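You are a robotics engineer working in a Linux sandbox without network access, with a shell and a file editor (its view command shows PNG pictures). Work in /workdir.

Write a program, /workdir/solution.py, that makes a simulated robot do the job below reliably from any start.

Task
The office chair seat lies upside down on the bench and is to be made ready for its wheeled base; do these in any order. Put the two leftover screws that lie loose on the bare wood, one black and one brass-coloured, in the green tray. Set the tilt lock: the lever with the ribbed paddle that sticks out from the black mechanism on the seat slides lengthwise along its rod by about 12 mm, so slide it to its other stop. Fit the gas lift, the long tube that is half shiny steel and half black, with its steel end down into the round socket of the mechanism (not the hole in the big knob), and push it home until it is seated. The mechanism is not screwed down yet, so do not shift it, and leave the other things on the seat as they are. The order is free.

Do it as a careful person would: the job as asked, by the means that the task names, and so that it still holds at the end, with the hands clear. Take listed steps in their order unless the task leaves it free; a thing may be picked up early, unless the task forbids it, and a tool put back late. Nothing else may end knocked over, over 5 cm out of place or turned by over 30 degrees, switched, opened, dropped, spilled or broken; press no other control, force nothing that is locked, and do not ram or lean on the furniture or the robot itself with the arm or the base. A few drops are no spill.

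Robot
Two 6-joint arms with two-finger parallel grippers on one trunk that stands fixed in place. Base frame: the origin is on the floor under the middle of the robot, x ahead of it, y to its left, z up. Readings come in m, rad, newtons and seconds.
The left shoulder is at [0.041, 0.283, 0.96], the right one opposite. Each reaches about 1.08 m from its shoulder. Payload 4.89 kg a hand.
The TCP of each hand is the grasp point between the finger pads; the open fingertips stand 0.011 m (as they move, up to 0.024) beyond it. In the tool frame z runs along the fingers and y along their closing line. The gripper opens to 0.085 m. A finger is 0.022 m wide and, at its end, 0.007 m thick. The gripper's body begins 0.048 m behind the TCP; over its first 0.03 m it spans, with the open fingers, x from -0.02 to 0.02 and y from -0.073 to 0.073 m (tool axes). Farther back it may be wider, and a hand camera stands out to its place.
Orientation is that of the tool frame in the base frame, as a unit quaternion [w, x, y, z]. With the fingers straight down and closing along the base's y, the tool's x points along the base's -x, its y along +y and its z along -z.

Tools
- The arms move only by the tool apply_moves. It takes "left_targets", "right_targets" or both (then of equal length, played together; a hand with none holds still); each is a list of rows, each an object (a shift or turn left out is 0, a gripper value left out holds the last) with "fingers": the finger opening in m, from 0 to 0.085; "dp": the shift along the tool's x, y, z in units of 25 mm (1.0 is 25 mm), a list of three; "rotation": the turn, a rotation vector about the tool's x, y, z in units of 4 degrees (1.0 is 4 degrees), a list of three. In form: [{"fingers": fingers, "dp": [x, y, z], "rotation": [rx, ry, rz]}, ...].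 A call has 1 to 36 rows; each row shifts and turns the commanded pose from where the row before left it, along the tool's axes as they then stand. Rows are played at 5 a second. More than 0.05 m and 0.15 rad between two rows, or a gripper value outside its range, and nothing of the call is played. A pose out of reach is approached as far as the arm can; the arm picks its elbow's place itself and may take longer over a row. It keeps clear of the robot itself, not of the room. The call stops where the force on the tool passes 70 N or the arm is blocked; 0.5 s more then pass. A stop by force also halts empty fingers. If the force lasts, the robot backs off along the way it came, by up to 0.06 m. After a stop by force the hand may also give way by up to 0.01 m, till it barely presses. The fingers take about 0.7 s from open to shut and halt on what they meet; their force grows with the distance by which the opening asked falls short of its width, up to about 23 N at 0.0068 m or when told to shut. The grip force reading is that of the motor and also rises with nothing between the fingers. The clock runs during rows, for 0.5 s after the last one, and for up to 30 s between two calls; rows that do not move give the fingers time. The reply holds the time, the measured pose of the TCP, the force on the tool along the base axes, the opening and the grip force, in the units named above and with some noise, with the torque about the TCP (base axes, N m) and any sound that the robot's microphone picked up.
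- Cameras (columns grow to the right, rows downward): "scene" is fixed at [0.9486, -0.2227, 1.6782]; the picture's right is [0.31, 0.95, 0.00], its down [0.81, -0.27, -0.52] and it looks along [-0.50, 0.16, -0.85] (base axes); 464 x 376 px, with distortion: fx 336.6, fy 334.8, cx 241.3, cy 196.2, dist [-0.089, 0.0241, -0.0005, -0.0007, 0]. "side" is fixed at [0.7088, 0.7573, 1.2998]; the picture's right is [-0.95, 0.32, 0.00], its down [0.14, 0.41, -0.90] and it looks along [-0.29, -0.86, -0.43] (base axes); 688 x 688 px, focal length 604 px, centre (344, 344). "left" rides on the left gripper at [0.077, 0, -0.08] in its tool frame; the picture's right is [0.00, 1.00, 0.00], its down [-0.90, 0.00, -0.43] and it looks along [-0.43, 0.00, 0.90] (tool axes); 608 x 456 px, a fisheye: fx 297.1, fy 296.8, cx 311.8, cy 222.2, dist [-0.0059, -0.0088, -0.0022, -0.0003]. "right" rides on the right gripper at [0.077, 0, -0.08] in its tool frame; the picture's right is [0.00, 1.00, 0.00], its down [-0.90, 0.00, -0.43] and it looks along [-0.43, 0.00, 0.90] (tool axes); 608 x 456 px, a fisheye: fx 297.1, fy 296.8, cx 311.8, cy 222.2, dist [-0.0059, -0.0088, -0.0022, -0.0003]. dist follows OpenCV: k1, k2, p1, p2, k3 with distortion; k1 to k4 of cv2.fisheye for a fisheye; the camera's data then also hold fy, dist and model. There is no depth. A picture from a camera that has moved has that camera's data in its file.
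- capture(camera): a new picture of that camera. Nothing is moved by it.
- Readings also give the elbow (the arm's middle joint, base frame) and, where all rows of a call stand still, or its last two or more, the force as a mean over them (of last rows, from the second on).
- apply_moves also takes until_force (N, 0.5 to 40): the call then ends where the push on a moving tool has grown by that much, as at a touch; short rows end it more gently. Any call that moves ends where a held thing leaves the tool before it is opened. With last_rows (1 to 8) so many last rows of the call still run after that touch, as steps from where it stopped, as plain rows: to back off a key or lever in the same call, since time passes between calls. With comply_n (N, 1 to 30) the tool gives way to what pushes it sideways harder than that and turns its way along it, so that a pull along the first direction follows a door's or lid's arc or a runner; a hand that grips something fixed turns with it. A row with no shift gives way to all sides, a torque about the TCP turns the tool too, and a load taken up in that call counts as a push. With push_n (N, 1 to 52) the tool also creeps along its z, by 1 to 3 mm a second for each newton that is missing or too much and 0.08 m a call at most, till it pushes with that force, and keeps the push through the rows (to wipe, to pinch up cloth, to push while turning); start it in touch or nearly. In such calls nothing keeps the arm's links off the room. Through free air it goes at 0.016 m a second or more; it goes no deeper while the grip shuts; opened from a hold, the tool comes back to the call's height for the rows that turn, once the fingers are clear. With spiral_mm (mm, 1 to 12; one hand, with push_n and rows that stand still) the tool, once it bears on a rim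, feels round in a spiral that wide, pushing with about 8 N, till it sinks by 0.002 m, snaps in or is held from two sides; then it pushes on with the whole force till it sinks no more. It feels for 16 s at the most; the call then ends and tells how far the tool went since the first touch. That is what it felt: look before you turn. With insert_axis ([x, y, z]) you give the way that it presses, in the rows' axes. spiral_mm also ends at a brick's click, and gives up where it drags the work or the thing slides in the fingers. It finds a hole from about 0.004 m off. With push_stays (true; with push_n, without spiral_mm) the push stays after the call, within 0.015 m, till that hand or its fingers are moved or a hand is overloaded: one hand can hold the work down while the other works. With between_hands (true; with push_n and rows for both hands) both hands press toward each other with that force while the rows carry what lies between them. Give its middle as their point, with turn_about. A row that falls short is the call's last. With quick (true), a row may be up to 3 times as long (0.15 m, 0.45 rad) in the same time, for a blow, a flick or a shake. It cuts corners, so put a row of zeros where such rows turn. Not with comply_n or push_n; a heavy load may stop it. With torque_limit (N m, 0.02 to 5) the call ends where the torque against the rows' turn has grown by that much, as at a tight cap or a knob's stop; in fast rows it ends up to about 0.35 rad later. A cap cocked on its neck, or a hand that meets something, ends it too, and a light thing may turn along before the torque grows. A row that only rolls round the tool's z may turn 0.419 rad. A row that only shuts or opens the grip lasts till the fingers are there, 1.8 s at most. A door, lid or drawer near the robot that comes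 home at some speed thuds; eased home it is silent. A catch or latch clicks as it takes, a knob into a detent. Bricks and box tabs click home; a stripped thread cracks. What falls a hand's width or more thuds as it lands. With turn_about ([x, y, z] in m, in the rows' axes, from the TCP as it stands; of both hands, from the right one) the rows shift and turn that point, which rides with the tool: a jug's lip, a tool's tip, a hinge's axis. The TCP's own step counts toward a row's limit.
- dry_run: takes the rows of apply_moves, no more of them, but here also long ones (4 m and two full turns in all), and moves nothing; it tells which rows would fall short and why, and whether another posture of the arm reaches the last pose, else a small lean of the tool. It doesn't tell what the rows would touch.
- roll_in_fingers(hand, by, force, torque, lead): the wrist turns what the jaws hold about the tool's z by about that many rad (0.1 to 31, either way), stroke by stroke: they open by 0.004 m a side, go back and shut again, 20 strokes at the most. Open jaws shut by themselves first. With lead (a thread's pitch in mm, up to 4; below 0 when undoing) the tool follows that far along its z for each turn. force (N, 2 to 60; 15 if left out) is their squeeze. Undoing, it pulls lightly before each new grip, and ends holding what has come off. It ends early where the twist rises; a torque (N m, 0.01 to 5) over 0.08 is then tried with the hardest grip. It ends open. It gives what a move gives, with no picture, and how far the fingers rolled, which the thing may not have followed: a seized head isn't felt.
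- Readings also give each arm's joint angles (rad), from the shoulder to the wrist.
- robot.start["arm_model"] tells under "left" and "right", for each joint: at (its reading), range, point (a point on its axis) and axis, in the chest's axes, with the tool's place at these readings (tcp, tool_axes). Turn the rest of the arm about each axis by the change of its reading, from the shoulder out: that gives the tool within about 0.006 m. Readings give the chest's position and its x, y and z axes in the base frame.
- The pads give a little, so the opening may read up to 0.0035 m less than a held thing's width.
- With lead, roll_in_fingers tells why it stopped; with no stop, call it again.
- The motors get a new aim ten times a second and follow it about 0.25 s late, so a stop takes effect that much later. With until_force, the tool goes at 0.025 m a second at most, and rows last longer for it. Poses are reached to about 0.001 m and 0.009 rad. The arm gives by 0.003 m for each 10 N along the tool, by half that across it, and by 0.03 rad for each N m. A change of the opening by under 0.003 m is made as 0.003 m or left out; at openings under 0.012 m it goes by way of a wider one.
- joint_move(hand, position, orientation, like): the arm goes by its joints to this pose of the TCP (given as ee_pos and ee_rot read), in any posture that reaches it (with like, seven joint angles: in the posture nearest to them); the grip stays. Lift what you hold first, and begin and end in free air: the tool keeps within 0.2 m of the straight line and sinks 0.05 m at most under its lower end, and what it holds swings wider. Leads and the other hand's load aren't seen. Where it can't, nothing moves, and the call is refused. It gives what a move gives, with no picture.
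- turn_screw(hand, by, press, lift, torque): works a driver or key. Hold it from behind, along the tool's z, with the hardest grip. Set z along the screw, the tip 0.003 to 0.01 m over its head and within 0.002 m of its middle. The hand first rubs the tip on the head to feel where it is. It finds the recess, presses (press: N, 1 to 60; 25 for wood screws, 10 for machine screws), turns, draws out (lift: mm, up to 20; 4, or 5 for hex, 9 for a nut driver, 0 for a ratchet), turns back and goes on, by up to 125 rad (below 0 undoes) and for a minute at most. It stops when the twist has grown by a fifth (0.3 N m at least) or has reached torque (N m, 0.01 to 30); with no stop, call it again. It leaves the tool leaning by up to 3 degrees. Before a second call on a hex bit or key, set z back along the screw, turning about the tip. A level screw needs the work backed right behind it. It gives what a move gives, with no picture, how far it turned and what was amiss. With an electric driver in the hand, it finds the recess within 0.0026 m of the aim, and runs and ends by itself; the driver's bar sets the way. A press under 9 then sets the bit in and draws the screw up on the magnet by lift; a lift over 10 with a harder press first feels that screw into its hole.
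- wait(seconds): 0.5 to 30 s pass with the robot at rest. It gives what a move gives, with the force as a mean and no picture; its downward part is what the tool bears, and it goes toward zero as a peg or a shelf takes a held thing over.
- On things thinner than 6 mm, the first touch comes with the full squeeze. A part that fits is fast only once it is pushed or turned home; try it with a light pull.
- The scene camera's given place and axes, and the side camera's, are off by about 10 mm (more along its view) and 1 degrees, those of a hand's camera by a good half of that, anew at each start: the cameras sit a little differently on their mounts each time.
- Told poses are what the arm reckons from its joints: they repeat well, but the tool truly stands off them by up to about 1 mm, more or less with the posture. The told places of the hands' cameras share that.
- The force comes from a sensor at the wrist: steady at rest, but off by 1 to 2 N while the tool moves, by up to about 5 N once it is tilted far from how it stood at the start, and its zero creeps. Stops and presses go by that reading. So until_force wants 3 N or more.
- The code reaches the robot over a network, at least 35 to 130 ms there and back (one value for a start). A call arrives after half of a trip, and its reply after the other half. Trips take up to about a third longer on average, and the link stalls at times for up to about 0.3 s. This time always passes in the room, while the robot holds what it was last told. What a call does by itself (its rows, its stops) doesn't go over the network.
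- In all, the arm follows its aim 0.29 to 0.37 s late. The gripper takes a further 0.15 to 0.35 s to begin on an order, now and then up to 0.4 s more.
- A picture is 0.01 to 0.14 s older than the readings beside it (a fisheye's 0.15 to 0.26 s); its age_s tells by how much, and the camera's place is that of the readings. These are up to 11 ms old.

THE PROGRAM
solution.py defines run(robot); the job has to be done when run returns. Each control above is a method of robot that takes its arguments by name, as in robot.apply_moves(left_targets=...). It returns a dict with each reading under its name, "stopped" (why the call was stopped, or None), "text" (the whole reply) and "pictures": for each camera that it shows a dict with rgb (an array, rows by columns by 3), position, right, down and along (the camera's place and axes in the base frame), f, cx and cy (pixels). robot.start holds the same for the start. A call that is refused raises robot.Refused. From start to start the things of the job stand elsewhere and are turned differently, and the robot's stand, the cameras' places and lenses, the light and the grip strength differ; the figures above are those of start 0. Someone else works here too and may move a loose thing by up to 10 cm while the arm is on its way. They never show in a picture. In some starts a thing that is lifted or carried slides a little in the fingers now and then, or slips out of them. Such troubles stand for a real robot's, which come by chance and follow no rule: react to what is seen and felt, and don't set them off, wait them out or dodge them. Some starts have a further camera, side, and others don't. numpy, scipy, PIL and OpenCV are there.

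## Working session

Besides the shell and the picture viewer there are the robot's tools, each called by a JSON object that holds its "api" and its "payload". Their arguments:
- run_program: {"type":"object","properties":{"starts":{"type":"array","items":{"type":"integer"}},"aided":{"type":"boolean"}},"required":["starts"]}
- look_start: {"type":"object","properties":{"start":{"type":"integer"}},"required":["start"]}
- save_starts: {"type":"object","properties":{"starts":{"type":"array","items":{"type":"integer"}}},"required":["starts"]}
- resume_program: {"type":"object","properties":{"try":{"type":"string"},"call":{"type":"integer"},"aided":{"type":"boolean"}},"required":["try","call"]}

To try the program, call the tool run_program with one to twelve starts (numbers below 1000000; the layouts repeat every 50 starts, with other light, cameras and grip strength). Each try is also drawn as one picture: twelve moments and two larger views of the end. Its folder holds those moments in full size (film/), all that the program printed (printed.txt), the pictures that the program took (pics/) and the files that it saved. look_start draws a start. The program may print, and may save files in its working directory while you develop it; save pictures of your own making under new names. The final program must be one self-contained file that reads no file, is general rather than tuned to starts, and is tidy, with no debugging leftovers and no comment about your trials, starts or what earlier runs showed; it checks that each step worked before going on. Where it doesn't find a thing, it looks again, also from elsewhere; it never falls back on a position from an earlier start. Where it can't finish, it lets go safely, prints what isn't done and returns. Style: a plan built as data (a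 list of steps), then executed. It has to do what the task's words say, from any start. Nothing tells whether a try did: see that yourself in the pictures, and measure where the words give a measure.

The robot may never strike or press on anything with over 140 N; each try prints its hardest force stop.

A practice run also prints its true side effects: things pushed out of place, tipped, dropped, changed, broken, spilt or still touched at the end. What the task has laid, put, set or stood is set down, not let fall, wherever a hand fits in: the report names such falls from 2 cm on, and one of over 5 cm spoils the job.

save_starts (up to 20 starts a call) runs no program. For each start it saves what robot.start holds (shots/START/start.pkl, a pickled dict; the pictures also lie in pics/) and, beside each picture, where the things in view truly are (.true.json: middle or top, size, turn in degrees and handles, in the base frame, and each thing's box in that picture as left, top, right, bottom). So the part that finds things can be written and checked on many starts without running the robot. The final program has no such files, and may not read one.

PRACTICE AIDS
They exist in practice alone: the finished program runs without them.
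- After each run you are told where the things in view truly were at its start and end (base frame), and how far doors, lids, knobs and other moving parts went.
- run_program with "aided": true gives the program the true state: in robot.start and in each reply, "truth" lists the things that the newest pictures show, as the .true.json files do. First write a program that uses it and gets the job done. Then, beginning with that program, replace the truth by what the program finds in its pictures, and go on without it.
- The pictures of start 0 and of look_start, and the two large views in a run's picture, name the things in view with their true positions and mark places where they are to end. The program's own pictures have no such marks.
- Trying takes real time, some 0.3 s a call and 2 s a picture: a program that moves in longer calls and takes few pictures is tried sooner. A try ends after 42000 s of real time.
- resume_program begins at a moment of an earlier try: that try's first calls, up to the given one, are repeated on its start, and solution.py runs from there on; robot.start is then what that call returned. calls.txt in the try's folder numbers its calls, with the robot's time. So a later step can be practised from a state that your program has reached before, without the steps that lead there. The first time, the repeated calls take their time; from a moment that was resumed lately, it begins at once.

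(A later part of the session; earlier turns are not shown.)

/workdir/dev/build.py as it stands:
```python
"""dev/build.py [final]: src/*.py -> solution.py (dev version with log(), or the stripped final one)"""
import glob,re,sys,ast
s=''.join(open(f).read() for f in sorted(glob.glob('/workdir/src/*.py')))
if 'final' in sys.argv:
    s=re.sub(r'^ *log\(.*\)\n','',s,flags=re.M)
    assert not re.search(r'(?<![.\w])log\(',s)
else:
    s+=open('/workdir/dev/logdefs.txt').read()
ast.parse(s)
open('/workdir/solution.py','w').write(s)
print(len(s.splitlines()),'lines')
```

```bash
cd /workdir && python3 dev/build.py final && python3 dev/lint.py; wc -l solution.py; sed -n 1,420p solution.py
```

```text
1432 lines
unused top: ['run']
unused methods: []
attrs only stored: []
misses unused [] undefined ['pairs', 'views']
fit unused [] undefined ['darkness', 'views', 'evidence', 'boxes']
long lines []
triple blanks 0 trailing ws 0
suspects [(209, 'self.log = np.log(self.rgb.astype(np.float32) + 6)'), (1420, 'print(f"{step.what}: {mishap}")'), (1432, 'print("not done: " + "; ".join(undone) if undone else "all done")')]
comments ['# ---------------------------------------------------------------- motion', '# ---------------------------------------------------------------- cameras', '# ---------------------------------------------------------------- finding things', '# ---------------------------------------------------------------- finding the mechanism', '# ---------------------------------------------------------------- the bench and its free room', '# ---------------------------------------------------------------- the job: looking', '# Where both hands stop to take pictures of the whole bench: x, y, z, yaw, lean.', '# ----------------------------------------------------------------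 the job: screws', '# ---------------------------------------------------------------- the job: gas lift and tilt lock', '# ---------------------------------------------------------------- the plan']
1432 solution.py
"""Make an upturned office chair seat ready for its base: stow two screws, fit the gas lift, set the tilt lock."""
import itertools
from collections import namedtuple
from contextlib import suppress
from functools import partial

import cv2
import numpy as np
from scipy import ndimage
from scipy.optimize import least_squares
from scipy.spatial.transform import Rotation

HANDS = ("left", "right")
UP = np.array([0.0, 0.0, 1.0])


class Trouble(Exception):
    """A step could not be carried out as meant."""


# ---------------------------------------------------------------- motion

CAMERA_IN_TOOL = np.array([0.077, 0.0, -0.08])
CAMERA_LOOKS = np.array([-0.43, 0.0, 0.903])
WIDE_OPEN = 0.085


def other(hand):
    return HANDS[hand == "left"]


def turn(axis, degrees):
    return Rotation.from_rotvec(np.radians(degrees) * np.asarray(axis, float)).as_matrix()


def tool(yaw, lean=0.0):
    """Fingers down; the camera faces the bearing yaw, and a negative lean swings the fingers that way."""
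    return turn(UP, yaw) @ turn([0, 1, 0], 180 + lean)


def yaw_of(rot):
    return np.degrees(np.arctan2(-rot[0, 1], rot[1, 1]))


def bearing(vector):
    return np.degrees(np.arctan2(vector[1], vector[0]))


def heading(degrees):
    return np.array([np.cos(np.radians(degrees)), np.sin(np.radians(degrees)), 0.0])


def wrap(degrees, period=360):
    return (degrees + period / 2) % period - period / 2


def unit(vector):
    return vector / np.linalg.norm(vector)


def at_height(points, z):
    return points * np.array([1, 1, 0]) + UP * z


def facing(target, distance, yaw, lean):
    """The tool pose whose camera looks straight at target from that distance."""
    rot = tool(yaw, lean)
    return target - rot @ (CAMERA_LOOKS * distance + CAMERA_IN_TOOL), rot


def poses_along(path, stride, swing):
    """The path in short steps; the yaw never crosses 180 degrees, so the wrist does not wind up."""
    poses = [path[0]]
    for (p0, r0), (p1, r1) in zip(path, path[1:]):
        yaw0, yaw1 = yaw_of(r0), yaw_of(r1)
        base = turn(UP, -yaw0) @ r0
        tilt = Rotation.from_matrix(base.T @ turn(UP, -yaw1) @ r1).as_rotvec(degrees=True)
        angle = np.radians(abs(yaw1 - yaw0) + np.linalg.norm(tilt))
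        count = int(np.ceil(max(np.linalg.norm(p1 - p0) / stride, angle / swing)))
        poses += [(p0 + share * (p1 - p0), turn(UP, yaw0 + share * (yaw1 - yaw0)) @ base @ turn(tilt, share))
                  for share in np.linspace(0, 1, count + 1)[1:]]
    return poses


def rows_along(path, stride, swing):
    poses = poses_along(path, stride, swing)
    return [{"dp": list(r0.T @ (p1 - p0) / 0.025), "rotation": list(Rotation.from_matrix(r0.T @ r1).as_rotvec(degrees=True) / 4)}
            for (p0, r0), (p1, r1) in zip(poses, poses[1:])]


class Arms:
    """The two arms with their latest readings."""

    def __init__(self, robot):
        self.robot = robot
        self.reply = robot.start
        self.snapped = False

    def pose(self, hand):
        w, x, y, z = self.reply[hand + "_ee_rot"]
        return np.array(self.reply[hand + "_ee_pos"]), Rotation.from_quat([x, y, z, w]).as_matrix()

    def place(self, hand):
        return self.pose(hand)[0]

    def force(self, hand):
        return np.array(self.reply.get(hand + "_mean force", self.reply[hand + "_force"]))

    def width(self, hand):
        return self.reply[hand + "_grip_width"]

    def play(self, rows, rest=3, **options):
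        """Play each hand's rows together and then stand still; tells why it was stopped, if it was."""
        count = max(map(len, rows.values())) + rest
        padded = {hand: own + [{}] * (count - len(own)) for hand, own in rows.items()}
        for part in np.array_split(np.arange(count), -(-count // 36)):
            targets = {hand + "_targets": own[part[0]:part[-1] + 1] for hand, own in padded.items()}
            self.reply = self.robot.apply_moves(**targets, **options)
            self.snapped |= any(line.startswith("heard") and "snap" in line for line in self.reply["text"].splitlines())
            if self.reply["stopped"]:
                break
        return self.reply["stopped"]

    def rest(self):
        self.play({"left": []})

    def can_follow(self, hand, path):
        rows = rows_along([self.pose(hand)] + list(path), 0.3, 0.6)
        try:
            return "every row is in reach" in self.robot.dry_run(**{hand + "_targets": rows})["text"]
        except self.robot.Refused:
            return False

    def travel(self, paths, stride=0.04, swing=0.14, opening=None, **options):
        """Take each hand through its poses, in free air; tells what kept them from arriving, if anything did."""
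        rows = {hand: rows_along([self.pose(hand)] + list(path), stride, swing) for hand, path in paths.items()}
        if opening is not None:
            rows = {hand: [{**row, "fingers": opening} for row in own] for hand, own in rows.items()}
        stopped = self.play(rows, **options)
        if stopped:
            self.rest()
            return stopped
        return "out of reach" if any(np.linalg.norm(self.place(hand) - path[-1][0]) > 0.015 for hand, path in paths.items()) else None

    def go(self, hand, *path, **options):
        hindrance = self.travel({hand: path}, **options)
        if hindrance:
            raise Trouble(f"the {hand} hand did not get to {np.round(path[-1][0], 3)} ({hindrance})")

    def shift(self, hands, vector, stride=0.02, **options):
        """Shift the commanded poses by a base-frame vector, whatever load the hands bear."""
        count = int(np.ceil(np.linalg.norm(vector) / stride)) or 1
        return self.play({hand: [{"dp": list(self.pose(hand)[1].T @ vector / count / 0.025)}] * count
                          for hand in hands}, **options)

    def feel(self, hand, vector, force, stride=0.004):
        """Shift slowly until something pushes back; tells whether it did."""
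        touched = self.shift([hand], vector, stride, rest=0, until_force=force)
        self.rest()
        return bool(touched)

    def grip(self, hands, opening):
        self.play({hand: [{"fingers": opening}] for hand in hands}, rest=5)


# ---------------------------------------------------------------- cameras

def block(xs, ys, zs):
    return np.array(list(itertools.product(xs, ys, zs)))


def fingertip_reach(opening):
    """How far the fingertips stand beyond the TCP; they swing on an arc."""
    return 0.057 * np.sqrt(1 - (opening / 0.114 - 0.1) ** 2) - 0.0327


def gripper_parts(opening):
    """Corners of the convex parts of a gripper, in its tool frame."""
    tip, gap = fingertip_reach(opening), opening / 2
    parts = [block([-0.038, 0.038], [-0.04, 0.04], [-0.11, -0.075]), block([-0.02, 0.02], [-0.045, 0.045], [-0.08, -0.048])]
    for side in (-1, 1):
        knuckle = block([-0.02, 0.02], side * np.array([gap, gap + 0.032]), [tip - 0.055, tip - 0.042])
        parts.append(np.vstack([block([-0.011, 0.011], side * np.array([gap, gap + 0.007]), [tip]),
                                block([-0.011, 0.011], side * np.array([gap, gap + 0.015]), [tip - 0.042])]))
        parts.append(np.vstack([knuckle, block([-0.02, 0.02], side * np.array([0.005, 0.05 + gap / 2]), [-0.08])]))
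    return parts


def outline(corners, steps=5):
    """Points on all lines between the corners of a convex part."""
    share = np.linspace(0, 1, steps)[:, None]
    return np.vstack([a + share * (b - a) for a, b in itertools.combinations(corners, 2)])


class View:
    """A fisheye picture of a hand camera and the place it was taken from."""

    def __init__(self, picture, hand, opening, mount):
        self.hand = hand
        self.rgb = np.ascontiguousarray(picture["rgb"])
        self.told_place = np.array(picture["position"], float)
        self.told_axes = Rotation.from_matrix(np.column_stack([picture[k] for k in ("right", "down", "along")])).as_matrix()
        self.focal = np.array([picture["f"], picture.get("fy", picture["f"])], float)
        self.centre = np.array([picture["cx"], picture["cy"]], float)
        self.lens = np.append(np.array(picture.get("dist", np.zeros(4)), float)[::-1], 1.0)
        self.opening = opening
        self.set_mount(mount)
        self.clear = self.find_clear()
        self.log = np.log(self.rgb.astype(np.float32) + 6)

    def set_mount(self, mount):
        self.place = self.told_place + self.told_axes @ mount[:3]
        self.axes = self.told_axes @ Rotation.from_rotvec(mount[3:]).as_matrix()

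    def find_clear(self):
        """The pixels that show neither the rim of the lens nor the own gripper."""
        rows, cols = np.indices(self.rgb.shape[:2])
        clear = (np.hypot(cols - self.centre[0], rows - self.centre[1]) < 0.99 * self.focal[0]).astype(np.uint8)
        in_camera = np.array([[0, 1, 0], np.cross(CAMERA_LOOKS, [0, 1, 0]), CAMERA_LOOKS])
        for part in gripper_parts(self.opening):
            points = self.told_place + (outline(part) - CAMERA_IN_TOOL) @ in_camera.T @ self.told_axes.T
            cv2.fillConvexPoly(clear, cv2.convexHull(self.project(points).astype(np.int32)), 0)
        return cv2.erode(clear, np.ones((9, 9), np.uint8), borderValue=0)

    def project(self, points):
        local = (points - self.place) @ self.axes
        radius = np.hypot(local[..., 0], local[..., 1]) + 1e-9
        angle = np.minimum(np.arctan2(radius, local[..., 2]), 1.4)
        return local[..., :2] * (angle * np.polyval(self.lens, angle ** 2) / radius)[..., None] * self.focal + self.centre

    def own_rays(self, pixels):
        flat = (pixels - self.centre) / self.focal
        radius = np.hypot(flat[..., 0], flat[..., 1]) + 1e-9
        angle = radius
        for _ in range(5):
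            angle = radius / np.polyval(self.lens, angle ** 2)
        return np.concatenate([flat * (np.sin(angle) / radius)[..., None], np.cos(angle)[..., None]], -1)

    def sample(self, points, layer=None):
        """The layer (log colour by default) at points of shape (rows, columns, 3), and where that is in sight."""
        pixels = self.project(points).astype(np.float32)
        values = cv2.remap(self.log if layer is None else layer, pixels, None, cv2.INTER_LINEAR)
        return values, cv2.remap(self.clear, pixels, None, cv2.INTER_NEAREST) > 0


def grid(low, high, z, step):
    """Points of a level patch; rows run along x and columns along y."""
    xs, ys = np.meshgrid(np.arange(low[0], high[0], step), np.arange(low[1], high[1], step), indexing="ij")
    return np.dstack([xs, ys, np.full_like(xs, z)])


def matched_rays(views):
    """For each pair of views, the rays of the texture points that both show."""
    found = []
    for view in views:
        grey = cv2.createCLAHE(3.0, (6, 6)).apply(cv2.cvtColor(view.rgb, cv2.COLOR_RGB2GRAY))
        keys, looks = cv2.SIFT_create(1500, contrastThreshold=0.015).detectAndCompute(grey, view.clear)
        if len(keys) > 10:
            pixels = np.array([key.pt for key in keys]) - 0.25
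            found.append((view, view.own_rays(pixels), np.sqrt(looks / looks.sum(1, keepdims=True))))
    pairs = []
    for (a, rays_a, looks_a), (b, rays_b, looks_b) in itertools.combinations(found, 2):
        likeness = looks_a @ looks_b.T
        best = likeness.argmax(1)
        second, first = np.partition(likeness, -2, axis=1)[:, -2:].T
        sure = (1 - first < 0.64 * (1 - second)) & (likeness.argmax(0)[best] == np.arange(len(best)))
        if sure.sum() >= 8 and np.linalg.norm(a.place - b.place) > 0.04:
            pairs.append([a, b, rays_a[sure], rays_b[best[sure]]])
    return pairs


def ray_misses(a, b, rays_a, rays_b):
    """By how many pixels the paired rays miss each other."""
    one, two, base = rays_a @ a.axes.T, rays_b @ b.axes.T, b.place - a.place
    normal = np.cross(base, one)
    return a.focal[0] * (normal * two).sum(1) / np.sqrt((normal ** 2).sum(1) + (np.cross(base, two) ** 2).sum(1))


def ray_meetings(a, b, rays_a, rays_b):
    one, two = rays_a @ a.axes.T, rays_b @ b.axes.T
    normal = np.cross(one, two)
    reach = (np.cross(b.place - a.place, two) * normal).sum(1) / (normal ** 2).sum(1)
    return a.place + reach[:, None] * one


def calibrate(views):
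    """Fit how both cameras sit on their mounts, from the texture they share; also gives that texture's points."""
    pairs = matched_rays(views)
    spread = np.tile(np.repeat([0.005, 0.01], 3), 2)

    def misses(mounts):
        for view in views:
            view.set_mount(mounts.reshape(2, 6)[HANDS.index(view.hand)])
        return [ray_misses(*pair) for pair in pairs]

    mounts = np.zeros(12)
    for gate, scale in ((20, 3.0), (4, 0.8), (1.8, 0.5)):
        for pair, miss in zip(pairs, misses(mounts)):
            pair[2:] = pair[2][abs(miss) < gate], pair[3][abs(miss) < gate]
        if sum(len(pair[2]) for pair in pairs) < 150:
            raise Trouble("the pictures share too little texture to calibrate the cameras")
        mounts = least_squares(lambda m: np.concatenate(misses(m) + [0.3 * m / spread]), mounts,
                               loss="cauchy", f_scale=scale, x_scale=spread).x
    misses(mounts)
    return dict(zip(HANDS, mounts.reshape(2, 6))), np.vstack([ray_meetings(*pair) for pair in pairs])


# ---------------------------------------------------------------- finding things

TRAY_LENGTH, TRAY_WIDTH, TRAY_HEIGHT, TRAY_FLOOR = 0.13, 0.09, 0.025, 0.002
STEEL_LENGTH, STEEL_RADIUS = 0.203, 0.014
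SLEEVE_LENGTH, SLEEVE_RADIUS = 0.188, 0.025
SCREW_LENGTH = {"black": 0.039, "brass": 0.029}
TRAY_SHAPE = [(-TRAY_LENGTH / 2, TRAY_LENGTH / 2, TRAY_WIDTH / 2)]
LIFT_SHAPE = [(-STEEL_LENGTH, 0, STEEL_RADIUS), (0, SLEEVE_LENGTH, SLEEVE_RADIUS)]

Thing = namedtuple("Thing", "at angle score")
Screw = namedtuple("Screw", "at angle upright score")


def ramp(values, zero, one):
    return np.clip((values - zero) / (one - zero), 0, 1).astype(np.float32)


def bench_level(points):
    """The height at which most texture points lie, below the shoulders."""
    heights = points[(points[:, 2] > 0.5) & (points[:, 2] < 1.0), 2]
    counts, edges = np.histogram(heights, np.arange(0.5, 1.0, 0.004))
    peak = edges[counts.argmax()] + 0.002
    return np.median(heights[abs(heights - peak) < 0.006])


def wood_colour(views, bench_points):
    samples = [view.sample(bench_points[None]) for view in views]
    colours = np.vstack([colour[seen] for colour, seen in samples])
    colours = colours[colours[:, 0] - colours[:, 2] > np.percentile(colours[:, 0] - colours[:, 2], 30)]
    return np.median(colours - colours[:, 1:2], axis=0)


def classify(view, wood):
    """Give the view its layers: how much each pixel looks like wood, the tray or the seat, and how light it is."""
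    red, green, blue = cv2.split(cv2.GaussianBlur(view.log, (0, 0), 1.0) - wood.astype(np.float32))
    warmth, greenness = red - blue, green - (red + blue) / 2
    view.wood = ramp(warmth, -0.3, -0.14) * ramp(warmth, 0.45, 0.3) * ramp(abs(greenness), 0.16, 0.1)
    plain = (view.wood > 0.9) & (view.clear > 0)
    view.light = green - np.median(green[plain] if plain.any() else green)
    view.green = ramp(green - red, 0.2, 0.27) * ramp(greenness, 0.0, 0.035) * ramp(view.light, -1.0, -0.7)
    view.dull = ramp(warmth, -0.14, -0.3) * ramp(view.light, 0.15, -0.05) * (1 - view.green)


def sharpness(view, points):
    ray = view.place - points
    return (ray[..., 2] / (ray ** 2).sum(-1)) ** 2


def fuse(views, points, layer):
    """The mean of a layer over the views, the sharper ones counting more; and where any of them sees."""
    total, weight = np.zeros((2,) + points.shape[:2])
    for view in views:
        values, seen = view.sample(points, getattr(view, layer))
        total += values * seen * sharpness(view, points)
        weight += seen * sharpness(view, points)
    return total / np.maximum(weight, 1e-9), weight > 0


def beside(points, boxes, at, angle):
    """How far the points lie outside a shape made of boxes (from, to, half width), seen from above."""
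    along, across = (points - at) @ heading(angle), abs((points - at) @ heading(angle + 90))
    return np.min([np.maximum(np.maximum(a - along, along - b), across - w) for a, b, w in boxes], axis=0)


def contrast(layer, here, there):
    """At every place, by how much the layer's mean over one weighted patch exceeds that over another."""
    return cv2.filter2D(layer.astype(np.float32), -1, here / here.sum() - there / there.sum(), borderType=cv2.BORDER_CONSTANT)


def fit_shape(evidence, points, boxes, angles, band=0.012, dark=None):
    """Where the shape best covers the evidence (-1 to 1) and has none around it; given a dark layer, its last box must be the darker."""
    step = points[1, 0, 0] - points[0, 0, 0]
    half = int((np.abs(boxes).max() + 2 * band) * 1.1 / step) + 12
    offsets = np.dstack([*np.mgrid[-half:half + 1, -half:half + 1] * step, np.zeros((2 * half + 1,) * 2)])
    best = Thing(None, 0.0, -1.0)
    for angle in angles:
        outside = beside(offsets, boxes, 0, angle)
        inner = ramp(outside, step / 2, -step / 2)
        score = contrast(evidence, inner, ramp(outside, band + step, band) - inner) / 2
        if dark is not None:
            last = beside(offsets, boxes[-1:], 0, angle) < step / 2
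            score *= ramp(contrast(dark, inner * last, inner * ~last), 0.25, 0.5)
        peak = np.unravel_index(score.argmax(), score.shape)
        if score[peak] > best.score:
            best = Thing(points[peak], angle, score[peak])
    return best


def find_shape(views, region, z, evidence, boxes, period, darkness=None):
    def fit(points, angles):
        return fit_shape(evidence(views, points), points, boxes, angles, dark=darkness(views, points) if darkness else None)

    rough = fit(grid(*region, z, 0.004), np.arange(0, period, 5.0))
    reach = np.abs(boxes).max() + 0.05
    return fit(grid(rough.at - reach, rough.at + reach, z, 0.0015), rough.angle + np.arange(-4, 4.1, 0.8))


def tray_evidence(views, points):
    """Only within its footprint does the tray show both at the level of its rim and at that of its foot."""
    return np.min([ramp(fuse(views, level, "green")[0], 0.1, 0.6) - fuse(views, level, "wood")[0]
                   for level in (points, points - UP * (TRAY_HEIGHT - 2 * TRAY_FLOOR))], axis=0)


def lift_evidence(views, points):
    wood, seen = fuse(views, points, "wood")
    return (1 - 2 * wood * ramp(fuse(views, points, "light")[0], -1.0, -0.7)) * seen


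def sleeve_darkness(views, points):
    return ramp(fuse(views, points, "light")[0], -0.5, -1.1)


def find_tray(views, region, bench):
```

```bash
cd /workdir && sed -n 420,860p solution.py
```

```text
def find_tray(views, region, bench):
    """The middle of the tray's rim and the bearing of its long side."""
    return find_shape(views, region, bench + TRAY_HEIGHT, tray_evidence, TRAY_SHAPE, 180)


def find_lift(views, region, bench):
    """The point of the lying gas lift's axis where its sleeve begins, and the bearing from steel to sleeve."""
    lift = find_shape(views, region, bench + SLEEVE_RADIUS, lift_evidence, LIFT_SHAPE, 360, sleeve_darkness)
    axis, side = heading(lift.angle), heading(lift.angle + 90)
    along, across = np.arange(-0.07, 0.07, 0.0005), np.arange(-0.012, 0.012, 0.001)
    top = lift.at + UP * STEEL_RADIUS + along[:, None, None] * axis + across[:, None] * side
    shine = fuse(views, top, "light")[0].max(axis=1)
    return lift._replace(at=lift.at + axis * along[np.argmax(shine[:-8] - shine[8:]) + 4])


def silhouette(view, tray):
    """A layer that marks the pixels which show the tray."""
    layer = np.zeros(view.clear.shape, np.float32)
    if tray:
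        corners = block(*(np.array([-1, 1]) * (side / 2 + 0.002) for side in (TRAY_LENGTH, TRAY_WIDTH)), [-TRAY_HEIGHT, 0.001])
        cv2.fillConvexPoly(layer, cv2.convexHull(view.project(tray.at + outline(corners) @ turn(UP, tray.angle).T).astype(np.int32)), 1)
    return layer


def stand_out(patch, size, hidden, plain):
    """How far the patch lies above its local median; where it is hidden, the plain parts nearby stand in for it."""
    nearby = cv2.blur(patch * plain, (2 * size,) * 2) / (cv2.blur(plain, (2 * size,) * 2) + 1e-6)
    coarse = np.clip(np.where(hidden > 0, nearby, patch) * 45, 0, 255).astype(np.uint8)
    return patch - cv2.GaussianBlur(cv2.medianBlur(coarse, size // 2 * 2 + 1).astype(np.float32) + 0.5, (0, 0), 1.5) / 45


def specks(views, points, on_wood, tray):
    """How much blacker, brighter and yellower than its surroundings each point looks, over the views that the tray does not block."""
    step = points[1, 0, 0] - points[0, 0, 0]
    size = int(0.026 / step)
    marks = np.zeros((3,) + points.shape[:2])
    weight, offered, witnesses = np.zeros_like(marks)
    for view in views:
        colour, seen = view.sample(points)
        if not seen.any():
            continue
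        wood, dull, hidden = (view.sample(points, layer)[0] for layer in (view.wood, view.dull, silhouette(view, tray)))
        seen = seen & (hidden == 0)
        red, green, blue = cv2.split(cv2.GaussianBlur(colour, (0, 0), 0.0008 / step))
        tint = 2.5 + (4 * (green - 0.3 * red - 0.7 * blue) if on_wood else 3 * (red - 0.5 * green - 0.5 * blue))
        light, tint = (stand_out(patch, size, hidden, wood * seen) for patch in (green, tint))
        usable = seen * (ramp(cv2.blur(np.maximum(wood, hidden), (size, size)), 0.55, 0.75) if on_wood else 1)
        sharp = sharpness(view, points)
        dark = np.maximum(ramp(light, -0.3, -0.8), dull * on_wood)
        marks += usable * sharp * np.array([dark, ramp(light, 0.1, 0.35), ramp(tint, 0.1, 0.35)])
        weight += usable * sharp
        offered += seen * sharp
        witnesses += usable
    trust = ramp(weight / np.maximum(offered, 1e-9), 0.15, 0.35) * ramp(witnesses, 0, min(len(views), 3))
    return marks / np.maximum(weight, 1e-9) * trust


def find_screw(views, region, floor, kind, step, allowed, tray=None, on_wood=True, stances=(False, True)):
    """The best match for that screw, lying or standing on its tip, at the points that allowed() lets through."""
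    half = SCREW_LENGTH[kind] / 2
    found = []
    for upright in stances:
        points = grid(*region, floor + (2 * half - 0.003 if upright else 0.005), step)
        dark, bright, yellow = specks(views, points, on_wood, tray)
        brassy = yellow if not on_wood else bright if upright else np.maximum(bright, yellow)
        evidence = dark if kind == "black" else brassy
        boxes, angles = ([(-0.0045, 0.0045, 0.0045)], [0]) if upright else ([(-half, half, 0.003)], np.arange(0, 180, 6.0))
        fit = fit_shape(2 * evidence * allowed(points), points, boxes, angles, band=0.007)
        found.append(Screw(fit.at, fit.angle, upright, fit.score))
    return max(found, key=lambda screw: screw.score)


# ---------------------------------------------------------------- finding the mechanism

SOCKET_HEIGHT, SOCKET_RADIUS = 0.128, 0.014
KNOB_HEIGHT, KNOB_HOLE_RADIUS, KNOB_RADIUS, KNOB_TO_SOCKET = 0.204, 0.0106, 0.04, 0.0806
ROD_RADIUS, HUB_RADIUS = 0.004, 0.0085
HUB_HALFWAY, LEVER_TRAVEL = np.array([0.01, -0.1965, -0.0125]), 0.012
FINE = 0.0002

Sighting = namedtuple("Sighting", "side offset slope score")


def shifted(patch, cells, shear=0.0):
    """The patch as read that many cells (rows, columns) farther on, and by shear more columns for each row."""
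    warp = np.float32([[1, shear, cells[1]], [0, 1, cells[0]]])
    return cv2.warpAffine(patch.astype(np.float32), warp, patch.shape[::-1], flags=cv2.INTER_LINEAR | cv2.WARP_INVERSE_MAP)


def hole_score(views, points, radius, gap, contrast):
    """How much each point looks like the middle of a dark round hole."""
    step = points[1, 0, 0] - points[0, 0, 0]
    light, seen = fuse(views, points, "light")
    rays = [heading(angle) / step for angle in range(0, 360, 15)]
    rises = [(shifted(light, ray * (radius + gap)) - shifted(light, ray * (radius - gap)))
             * (shifted(seen, ray * (radius + gap)) * shifted(seen, ray * (radius - gap)) > 0.99) for ray in rays]
    return np.tanh(np.array(rises) / contrast).mean(axis=0)


def rough_holes(views, points, radius):
    return hole_score(views, points, radius, 0.0025, 0.25)


def agreed_holes(views, points, radius):
    """A hole at another height lies elsewhere for each view, so two views must show it at the same point."""
    votes = np.sort([rough_holes([view], points, radius) for view in views], axis=0)
    return cv2.GaussianBlur(np.minimum(votes[-2], rough_holes(views, points, radius)), (0, 0), 1.0)


def pair_holes(views, region, bench, holes):
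    step = 0.0015
    points = grid(*region, bench + SOCKET_HEIGHT, step)
    socket, knob = holes(views, points, SOCKET_RADIUS), holes(views, at_height(points, bench + KNOB_HEIGHT), KNOB_HOLE_RADIUS)
    best = Thing(None, 0.0, -1.0)
    for angle in np.arange(-180, 180, 1.0):
        score = (socket + shifted(knob, -heading(angle) * KNOB_TO_SOCKET / step)) / 2
        peak = np.unravel_index(score.argmax(), score.shape)
        if score[peak] > best.score:
            best = Thing(points[peak], angle, score[peak])
    return best


def find_mechanism(views, region, bench):
    """The middle of the socket's rim and its bearing from the knob, told apart by their sizes and heights."""
    return pair_holes(views, around(pair_holes(views, region, bench, rough_holes).at, 0.24), bench, agreed_holes)


def find_socket(view, near):
    """The middle of the socket's rim as one close view shows it."""
    points = grid(near - 0.03, near + 0.03, near[2], FINE)
    score = hole_score([view], points, SOCKET_RADIUS, 0.0012, 0.8)
    peak = np.unravel_index(score.argmax(), score.shape)
    return Thing(points[peak], 0.0, score[peak])


def edge_strip(view, origin, axis, along, reach):
    """In a strip that faces the camera: its sideways direction, the edges that run along the axis, and those across it."""
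    side = unit(np.cross(axis, view.place - origin))
    colour, seen = view.sample(origin + along[:, None, None] * axis + np.arange(-reach, reach, FINE)[:, None] * side)
    seen = cv2.erode(seen.astype(np.uint8), np.ones((5, 15)))
    lengthwise = np.gradient(cv2.GaussianBlur(colour, (0, 0), 2.0), FINE, axis=1)
    crosswise = np.gradient(cv2.GaussianBlur(colour, (0, 0), 3.0), along, axis=0)
    return side, *(np.tanh(np.linalg.norm(rise, axis=2) / full) * seen for rise, full in ((lengthwise, 400), (crosswise, 150)))


def sight_rod(view, origin, axis, parts, reach, most_slope):
    """How a plain round rod of parts (from, to, radius) lies across the view: its offset at the origin and its slope."""
    along = np.arange(parts[0][0], parts[-1][1], 0.001)
    side, *layers = edge_strip(view, origin, axis, along, reach)
    distance = np.linalg.norm(np.cross(axis, view.place - origin))
    best = Sighting(side, 0.0, 0.0, -1.0)
    for slope in np.arange(-most_slope, most_slope, 0.002):
        straight = [shifted(layer, (0, slope * along[0] / FINE), slope * 0.001 / FINE) for layer in layers]
        score = 0
        for start, end, radius in parts:
            edges, marks = (layer[(along >= start) & (along < end)].mean(axis=0, keepdims=True) for layer in straight)
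            cells = radius / np.sqrt(1 - (radius / distance) ** 2) / FINE
            flanks = np.sqrt(shifted(edges, (0, cells)) * shifted(edges, (0, -cells)))
            score += (flanks - 2 * cv2.blur(marks, (int(cells) * 2 - 5, 1)))[0] / len(parts)
        if score.max() > best.score:
            best = Sighting(side, score.argmax() * FINE - reach, slope, score.max())
    return best


def steel_light(view, origin, axis, along):
    """How light the side of the steel tube that faces the camera looks, at each station along it and across it."""
    side, arc = unit(np.cross(axis, view.place - origin)), np.linspace(-1.0, 1.0, 15)[:, None]
    skin = STEEL_RADIUS * (np.cos(arc) * np.cross(side, axis) + np.sin(arc) * side)
    return view.sample(origin + along[:, None, None] * axis + skin, view.light)[0]


def first_peak(profile):
    start = np.argmax(profile >= 0.5 * profile.max())
    return start + profile[start:start + 13].argmax()


def find_shoulder(view, near, axis):
    """How far along the axis from near the steel of the held lift meets the sleeve, and how plain that is to see."""
    along = np.arange(-0.08, 0.02, 0.0005)
    light = steel_light(view, near, axis, along)
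    drop = np.tanh(light[:-8] - light[8:]).mean(axis=1)
    return along[first_peak(drop) + 4], drop.max()


def find_tube(views, tip):
    """The lower end and the axis of the steel tube that hangs about upright with that end near tip."""
    axis = UP
    for reach, most_slope in ((0.06, 0.2), (0.035, 0.08), (0.022, 0.014)):
        sightings = [sight_rod(view, tip, axis, [(0.025, 0.14, STEEL_RADIUS)], reach, most_slope) for view in views]
        across = np.linalg.pinv([sighting.side for sighting in sightings] + [axis])[:, :-1]
        tip = tip + across @ [sighting.offset for sighting in sightings]
        axis = unit(axis + across @ [sighting.slope for sighting in sightings])
    along = np.arange(-0.04, 0.04, 0.0005)
    drop = 0
    for view in views:
        light = steel_light(view, tip, axis, along)
        drop += np.tanh(light[8:] - light[:-8]).mean(axis=1)
    return tip + axis * along[-4 - 1 - first_peak(drop[::-1])], axis, min(sighting.score for sighting in sightings)


def find_lever(view, mechanism):
    """Where the paddle's hub begins on the rod, and the rod's direction toward the mechanism."""
    axis = heading(mechanism.angle + 90)
    origin = mechanism.at + turn(UP, mechanism.angle) @ HUB_HALFWAY
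    sighting = sight_rod(view, origin, axis, [(-0.028, -0.012, HUB_RADIUS), (0.015, 0.08, ROD_RADIUS)], 0.035, 0.14)
    origin, axis = origin + sighting.offset * sighting.side, unit(axis + sighting.slope * sighting.side)
    along = np.arange(-0.017, 0.017, 0.0004)
    marks = edge_strip(view, origin, axis, along, HUB_RADIUS)[2].mean(axis=1)
    weight = np.maximum(marks - 0.7 * marks.max(), 0)
    return Thing(origin + axis * (weight @ along) / weight.sum(), bearing(axis), min(sighting.score, marks.max() - np.median(marks)))


# ---------------------------------------------------------------- the bench and its free room

WORKSPACE = np.array([0.1, -0.5]), np.array([1.1, 0.52])
IN_REACH = WORKSPACE[0], np.array([1.1, 0.8])
CELL = 0.004
SEAT_HEIGHT, CLUTTER_HEIGHT = 0.095, 0.04
BEAM_FRONT, BEAM_TOP = 0.18, 0.88


def around(point, reach):
    return point - reach, point + reach


def filled_hull(mask):
    hull = np.zeros(mask.shape, np.uint8)
    if mask.any():
        cv2.fillConvexPoly(hull, cv2.convexHull(cv2.findNonZero(mask.astype(np.uint8))), 1)
    return hull > 0


def largest_patch(mask):
    labels, _ = ndimage.label(mask)
    return mask & (labels == np.bincount(labels[mask], minlength=1).argmax())


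class Scene:
    """Where everything is, as a set of views from all around shows it; what they do not show is None."""

    def __init__(self, views, bench):
        self.bench = bench
        self.cells = grid(*IN_REACH, bench, CELL)
        self.tray = self.if_sure(find_tray(views, WORKSPACE, bench), 0.35)
        self.lift = self.if_sure(find_lift(views, IN_REACH, bench), 0.37)
        self.mechanism = self.if_sure(find_mechanism(views, WORKSPACE, bench), 0.74)
        self.seat = self.find_seat(views)
        self.bare, self.clutter = self.find_floor(views)
        region = self.cells[self.bare].min(axis=0)[:2], np.minimum(self.cells[self.bare].max(axis=0)[:2], WORKSPACE[1])
        self.screws = {kind: self.if_sure(find_screw(views, region, bench, kind, 0.0015, self.is_bare, self.tray), 0.38)
                       for kind in SCREW_LENGTH}

    @staticmethod
    def if_sure(thing, score):
        return thing if thing.score > score else None

    def find_seat(self, views):
        """The cells under the seat: at its widest levels, nearly all views show dull cloth there."""
        solid = np.zeros(self.cells.shape[:2], bool)
        for level in (0.055, 0.07):
            samples = [view.sample(self.cells + UP * level, view.dull) for view in views]
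            solid |= sum(dull * seen for dull, seen in samples) > 0.7 * sum(seen for _, seen in samples)
        core = largest_patch(ndimage.binary_opening(solid & (self.cells[..., 0] > BEAM_FRONT + 0.08), iterations=4))
        return filled_hull(ndimage.binary_dilation(core, iterations=12, mask=solid))

    def find_floor(self, views):
        """The cells of bare wood, and those under other things; beside a bulky thing, two views that show wood are enough."""
        wood = largest_patch(ndimage.binary_opening(fuse(views, self.cells, "wood")[0] > 0.7, iterations=3))
        top, bulky = filled_hull(wood), self.seat | self.under(self.lift, LIFT_SHAPE, 0.004)
        glimpsed = np.sort([np.multiply(*view.sample(self.cells, view.wood)) for view in views], axis=0)[-2] > 0.7
        by_tray, by_bulky = self.under(self.tray, TRAY_SHAPE, 0.028), ndimage.binary_dilation(bulky, iterations=9)
        wood = ndimage.binary_closing(wood | (by_tray | by_bulky & glimpsed) & ndimage.binary_erosion(top, iterations=4), iterations=3)
        return (ndimage.binary_erosion(wood & ~bulky, iterations=2) & ~self.under(self.tray, TRAY_SHAPE),
                ndimage.binary_opening(top & ~(wood | bulky | by_tray), iterations=2))

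    def under(self, thing, shape, margin=0.0):
        return beside(self.cells, shape, thing.at, thing.angle) < margin if thing else np.zeros(self.cells.shape[:2], bool)

    def index(self, points):
        return np.moveaxis((points - self.cells[0, 0]) / CELL, -1, 0)

    def is_bare(self, points):
        return ndimage.map_coordinates(self.bare, self.index(points)[:2], order=0)

    def room(self, without):
        """A function that tells how far points are from all that stands on the bench, except the named thing."""
        parts = [(self.seat, SEAT_HEIGHT), (self.clutter, CLUTTER_HEIGHT), (self.cells[..., 0] < BEAM_FRONT, BEAM_TOP - self.bench),
                 (self.under(self.mechanism, [(-KNOB_TO_SOCKET - KNOB_RADIUS, 0.03, KNOB_RADIUS)]), KNOB_HEIGHT)]
        if without != "tray":
            parts.append((self.under(self.tray, TRAY_SHAPE, 0.003) & ~self.under(self.tray, TRAY_SHAPE, -0.006), TRAY_HEIGHT))
        if without != "lift":
            parts += [(self.under(self.lift, [box]), SLEEVE_RADIUS + box[2]) for box in LIFT_SHAPE]
        for kind, screw in self.screws.items():
            if screw and kind != without:
                half, height = (0.006, SCREW_LENGTH[kind]) if screw.upright else (SCREW_LENGTH[kind] / 2, 0.012)
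                parts.append((self.under(screw, [(-half, half, 0.006)]), height))
        heights = np.max([mask * height for mask, height in parts], axis=0)
        distance = ndimage.distance_transform_edt(heights[..., None] <= np.arange(0, 0.25, CELL)) * CELL - CELL / 2
        return lambda points: ndimage.map_coordinates(distance, self.index(points), order=1, mode="nearest")


def hand_points(opening):
    """Points on a gripper with its camera and wrist, in the tool frame."""
    camera = block([0.03, 0.1], [-0.02, 0.02], [-0.135, -0.068])
    plug = block([-0.065, -0.03], [-0.02, 0.02], [-0.15, -0.09])
    wrist = block([-0.04, 0.04], [-0.04, 0.04], [-0.2, -0.11])
    return np.unique(np.vstack([outline(part) for part in gripper_parts(opening) + [camera, plug, wrist]]).round(4), axis=0)


def clearance(room, points, poses):
    return room(np.vstack([place + points @ rot.T for place, rot in poses])).min()


def lowest(points, rot):
    return (points @ rot[2]).min()


def carry_path(room, points, start, end, floor):
    """A low way from above start to above end that keeps the points clear, if there is one."""
    detours = [0 * UP] + [0.07 * heading(angle) for angle in range(0, 360, 45)]
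    for height in (TRAY_HEIGHT + 0.012, 0.065, SEAT_HEIGHT + 0.035):
        z = floor + height - min(lowest(points, start[1]), lowest(points, end[1]))
        first, last = (at_height(start[0], z), start[1]), (at_height(end[0], z), end[1])
        wanted = min(0.008, clearance(room, points, [first, last]) - 0.001)
        paths = [[first, (first[0] + a, first[1]), (last[0] + b, last[1]), last] for a in detours for b in detours]
        paths.sort(key=lambda path: np.linalg.norm(np.diff([place for place, _ in path], axis=0), axis=1).sum())
        for path in paths:
            if clearance(room, points, poses_along(path, 0.015, 0.15)) > wanted:
                return path
    return None


# ---------------------------------------------------------------- the job: looking

# Where both hands stop to take pictures of the whole bench: x, y, z, yaw, lean.
SURVEY = [
    {"left": (0.60, 0.28, 1.05, 0, 0), "right": (0.70, -0.10, 1.12, 0, 0)},
    {"left": (0.42, 0.28, 1.00, 0, 20), "right": (0.80, -0.20, 1.10, 80, -15)},
    {"left": (0.45, 0.28, 0.98, -70, -25), "right": (0.55, -0.25, 1.02, 60, -20)},
    {"left": (0.78, 0.12, 1.10, -70, -10), "right": (0.38, -0.18, 1.00, 0, 20)},
    {"left": (0.42, 0.08, 1.00, 50, 15), "right": (0.45, -0.25, 1.00, -50, 10)},
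    {"left": (0.50, 0.30, 1.00, 130, 0), "right": (0.48, -0.04, 1.00, -130, 0)},
    {"left": (0.68, 0.48, 1.05, 100, 0), "right": (0.40, -0.10, 0.98, -90, 0)},
    {"left": (0.45, 0.55, 1.03, 10, 0), "right": (0.44, -0.14, 1.00, 10, 10)},
]
PARKED = {"left": (np.array([0.45, 0.52, 1.08]), tool(0)), "right": (np.array([0.45, -0.52, 1.08]), tool(0))}
CRUISE_HEIGHT, HOVER_HEIGHT = 0.25, 0.145
EMPTY = 0.0015

Load = namedtuple("Load", "hand way_back opening")


class Workplace:
    """The robot at the bench: what it knows of the scene, and how it looks and gets out of trouble."""

    def __init__(self, robot):
        self.robot = robot
        self.arms = Arms(robot)
        self.mounts = dict.fromkeys(HANDS, np.zeros(6))
        self.wood = {}
        self.scene = None
        self.stale = True
        self.surveys = 0
        self.load = None

    def picture(self, hand):
        picture = self.robot.capture(camera=hand)["pictures"][hand]
        return View(picture, hand, self.arms.width(hand), self.mounts[hand])

    def look(self, hand, *path, **options):
        if path:
            self.arms.go(hand, *path, **options)
        view = self.picture(hand)
        classify(view, self.wood[hand])
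        return view

    def survey(self):
        """Look over the whole bench, each time from other sides."""
        twist = (0, 25, -25)[self.surveys % 3]
        self.surveys += 1
        views = []
        for stop in SURVEY:
            self.arms.travel({hand: [(np.array([x, y, z]), tool(np.clip(yaw + twist, -130, 130), lean))]
                              for hand, (x, y, z, yaw, lean) in stop.items()}, opening=WIDE_OPEN)
            views += [self.picture(hand) for hand in HANDS]
        self.mounts, texture = calibrate(views)
        bench = bench_level(texture)
        for hand in HANDS:
            own = [view for view in views if view.hand == hand]
            self.wood[hand] = wood_colour(own, texture[abs(texture[:, 2] - bench) < 0.003])
            for view in own:
                classify(view, self.wood[hand])
        self.scene, self.stale = Scene(views, bench), False

    def current_scene(self):
        if self.stale:
            self.survey()
        return self.scene

    def above(self, pose, height):
        return at_height(pose[0], self.scene.bench + height), pose[1]

    def way_up(self, hand):
        here = self.arms.pose(hand)
        return [self.above(here, CRUISE_HEIGHT)] if self.scene and here[0][2] < self.scene.bench + CRUISE_HEIGHT - 0.02 else []

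    def way_to(self, hand, pose):
        """The path over everything on the bench to where the hand hovers above the pose."""
        return self.way_up(hand) + [self.above(pose, CRUISE_HEIGHT), self.above(pose, HOVER_HEIGHT)]

    def park(self, hand):
        if np.linalg.norm(self.arms.place(hand) - PARKED[hand][0]) > 0.02:
            self.arms.go(hand, *self.way_up(hand), PARKED[hand])

    def lower(self, hand, pose, last, stride=0.003):
        """Straight down to the pose, feeling for anything in the way over the last stretch; tells how far short it ended."""
        self.arms.go(hand, (pose[0] + UP * last, pose[1]), stride=0.02)
        self.arms.feel(hand, pose[0] - self.arms.place(hand), 4, stride)
        return self.arms.place(hand)[2] - pose[0][2]

    def carry(self, path, **options):
        """Take the laden hand along the path, which then is part of its way back; tells what kept it from arriving."""
        self.load.way_back[:0] = path[::-1]
        return self.arms.travel({self.load.hand: path}, stride=0.025, **options)

    def way_back(self):
        """The poses from where the laden hand is to where it took its load."""
        hand, path, _ = self.load
        return path[np.argmin([np.linalg.norm(place - self.arms.place(hand)) for place, _ in path]):]

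    def put_back(self):
        """Lay whatever a hand carries back where it was taken from, raise the hands, and trust the scene no longer."""
        self.stale = True
        if self.load:
            path, (hand, _, opening), self.load = self.way_back(), self.load, None
            for pose in path[:-1]:
                if self.arms.width(hand) > EMPTY:
                    self.arms.travel({hand: [pose]}, stride=0.025, swing=0.1, until_force=15)
            if self.arms.width(hand) > EMPTY:
                self.arms.feel(hand, path[-1][0] - self.arms.place(hand), 12, 0.002)
            self.arms.grip([hand], opening)
```

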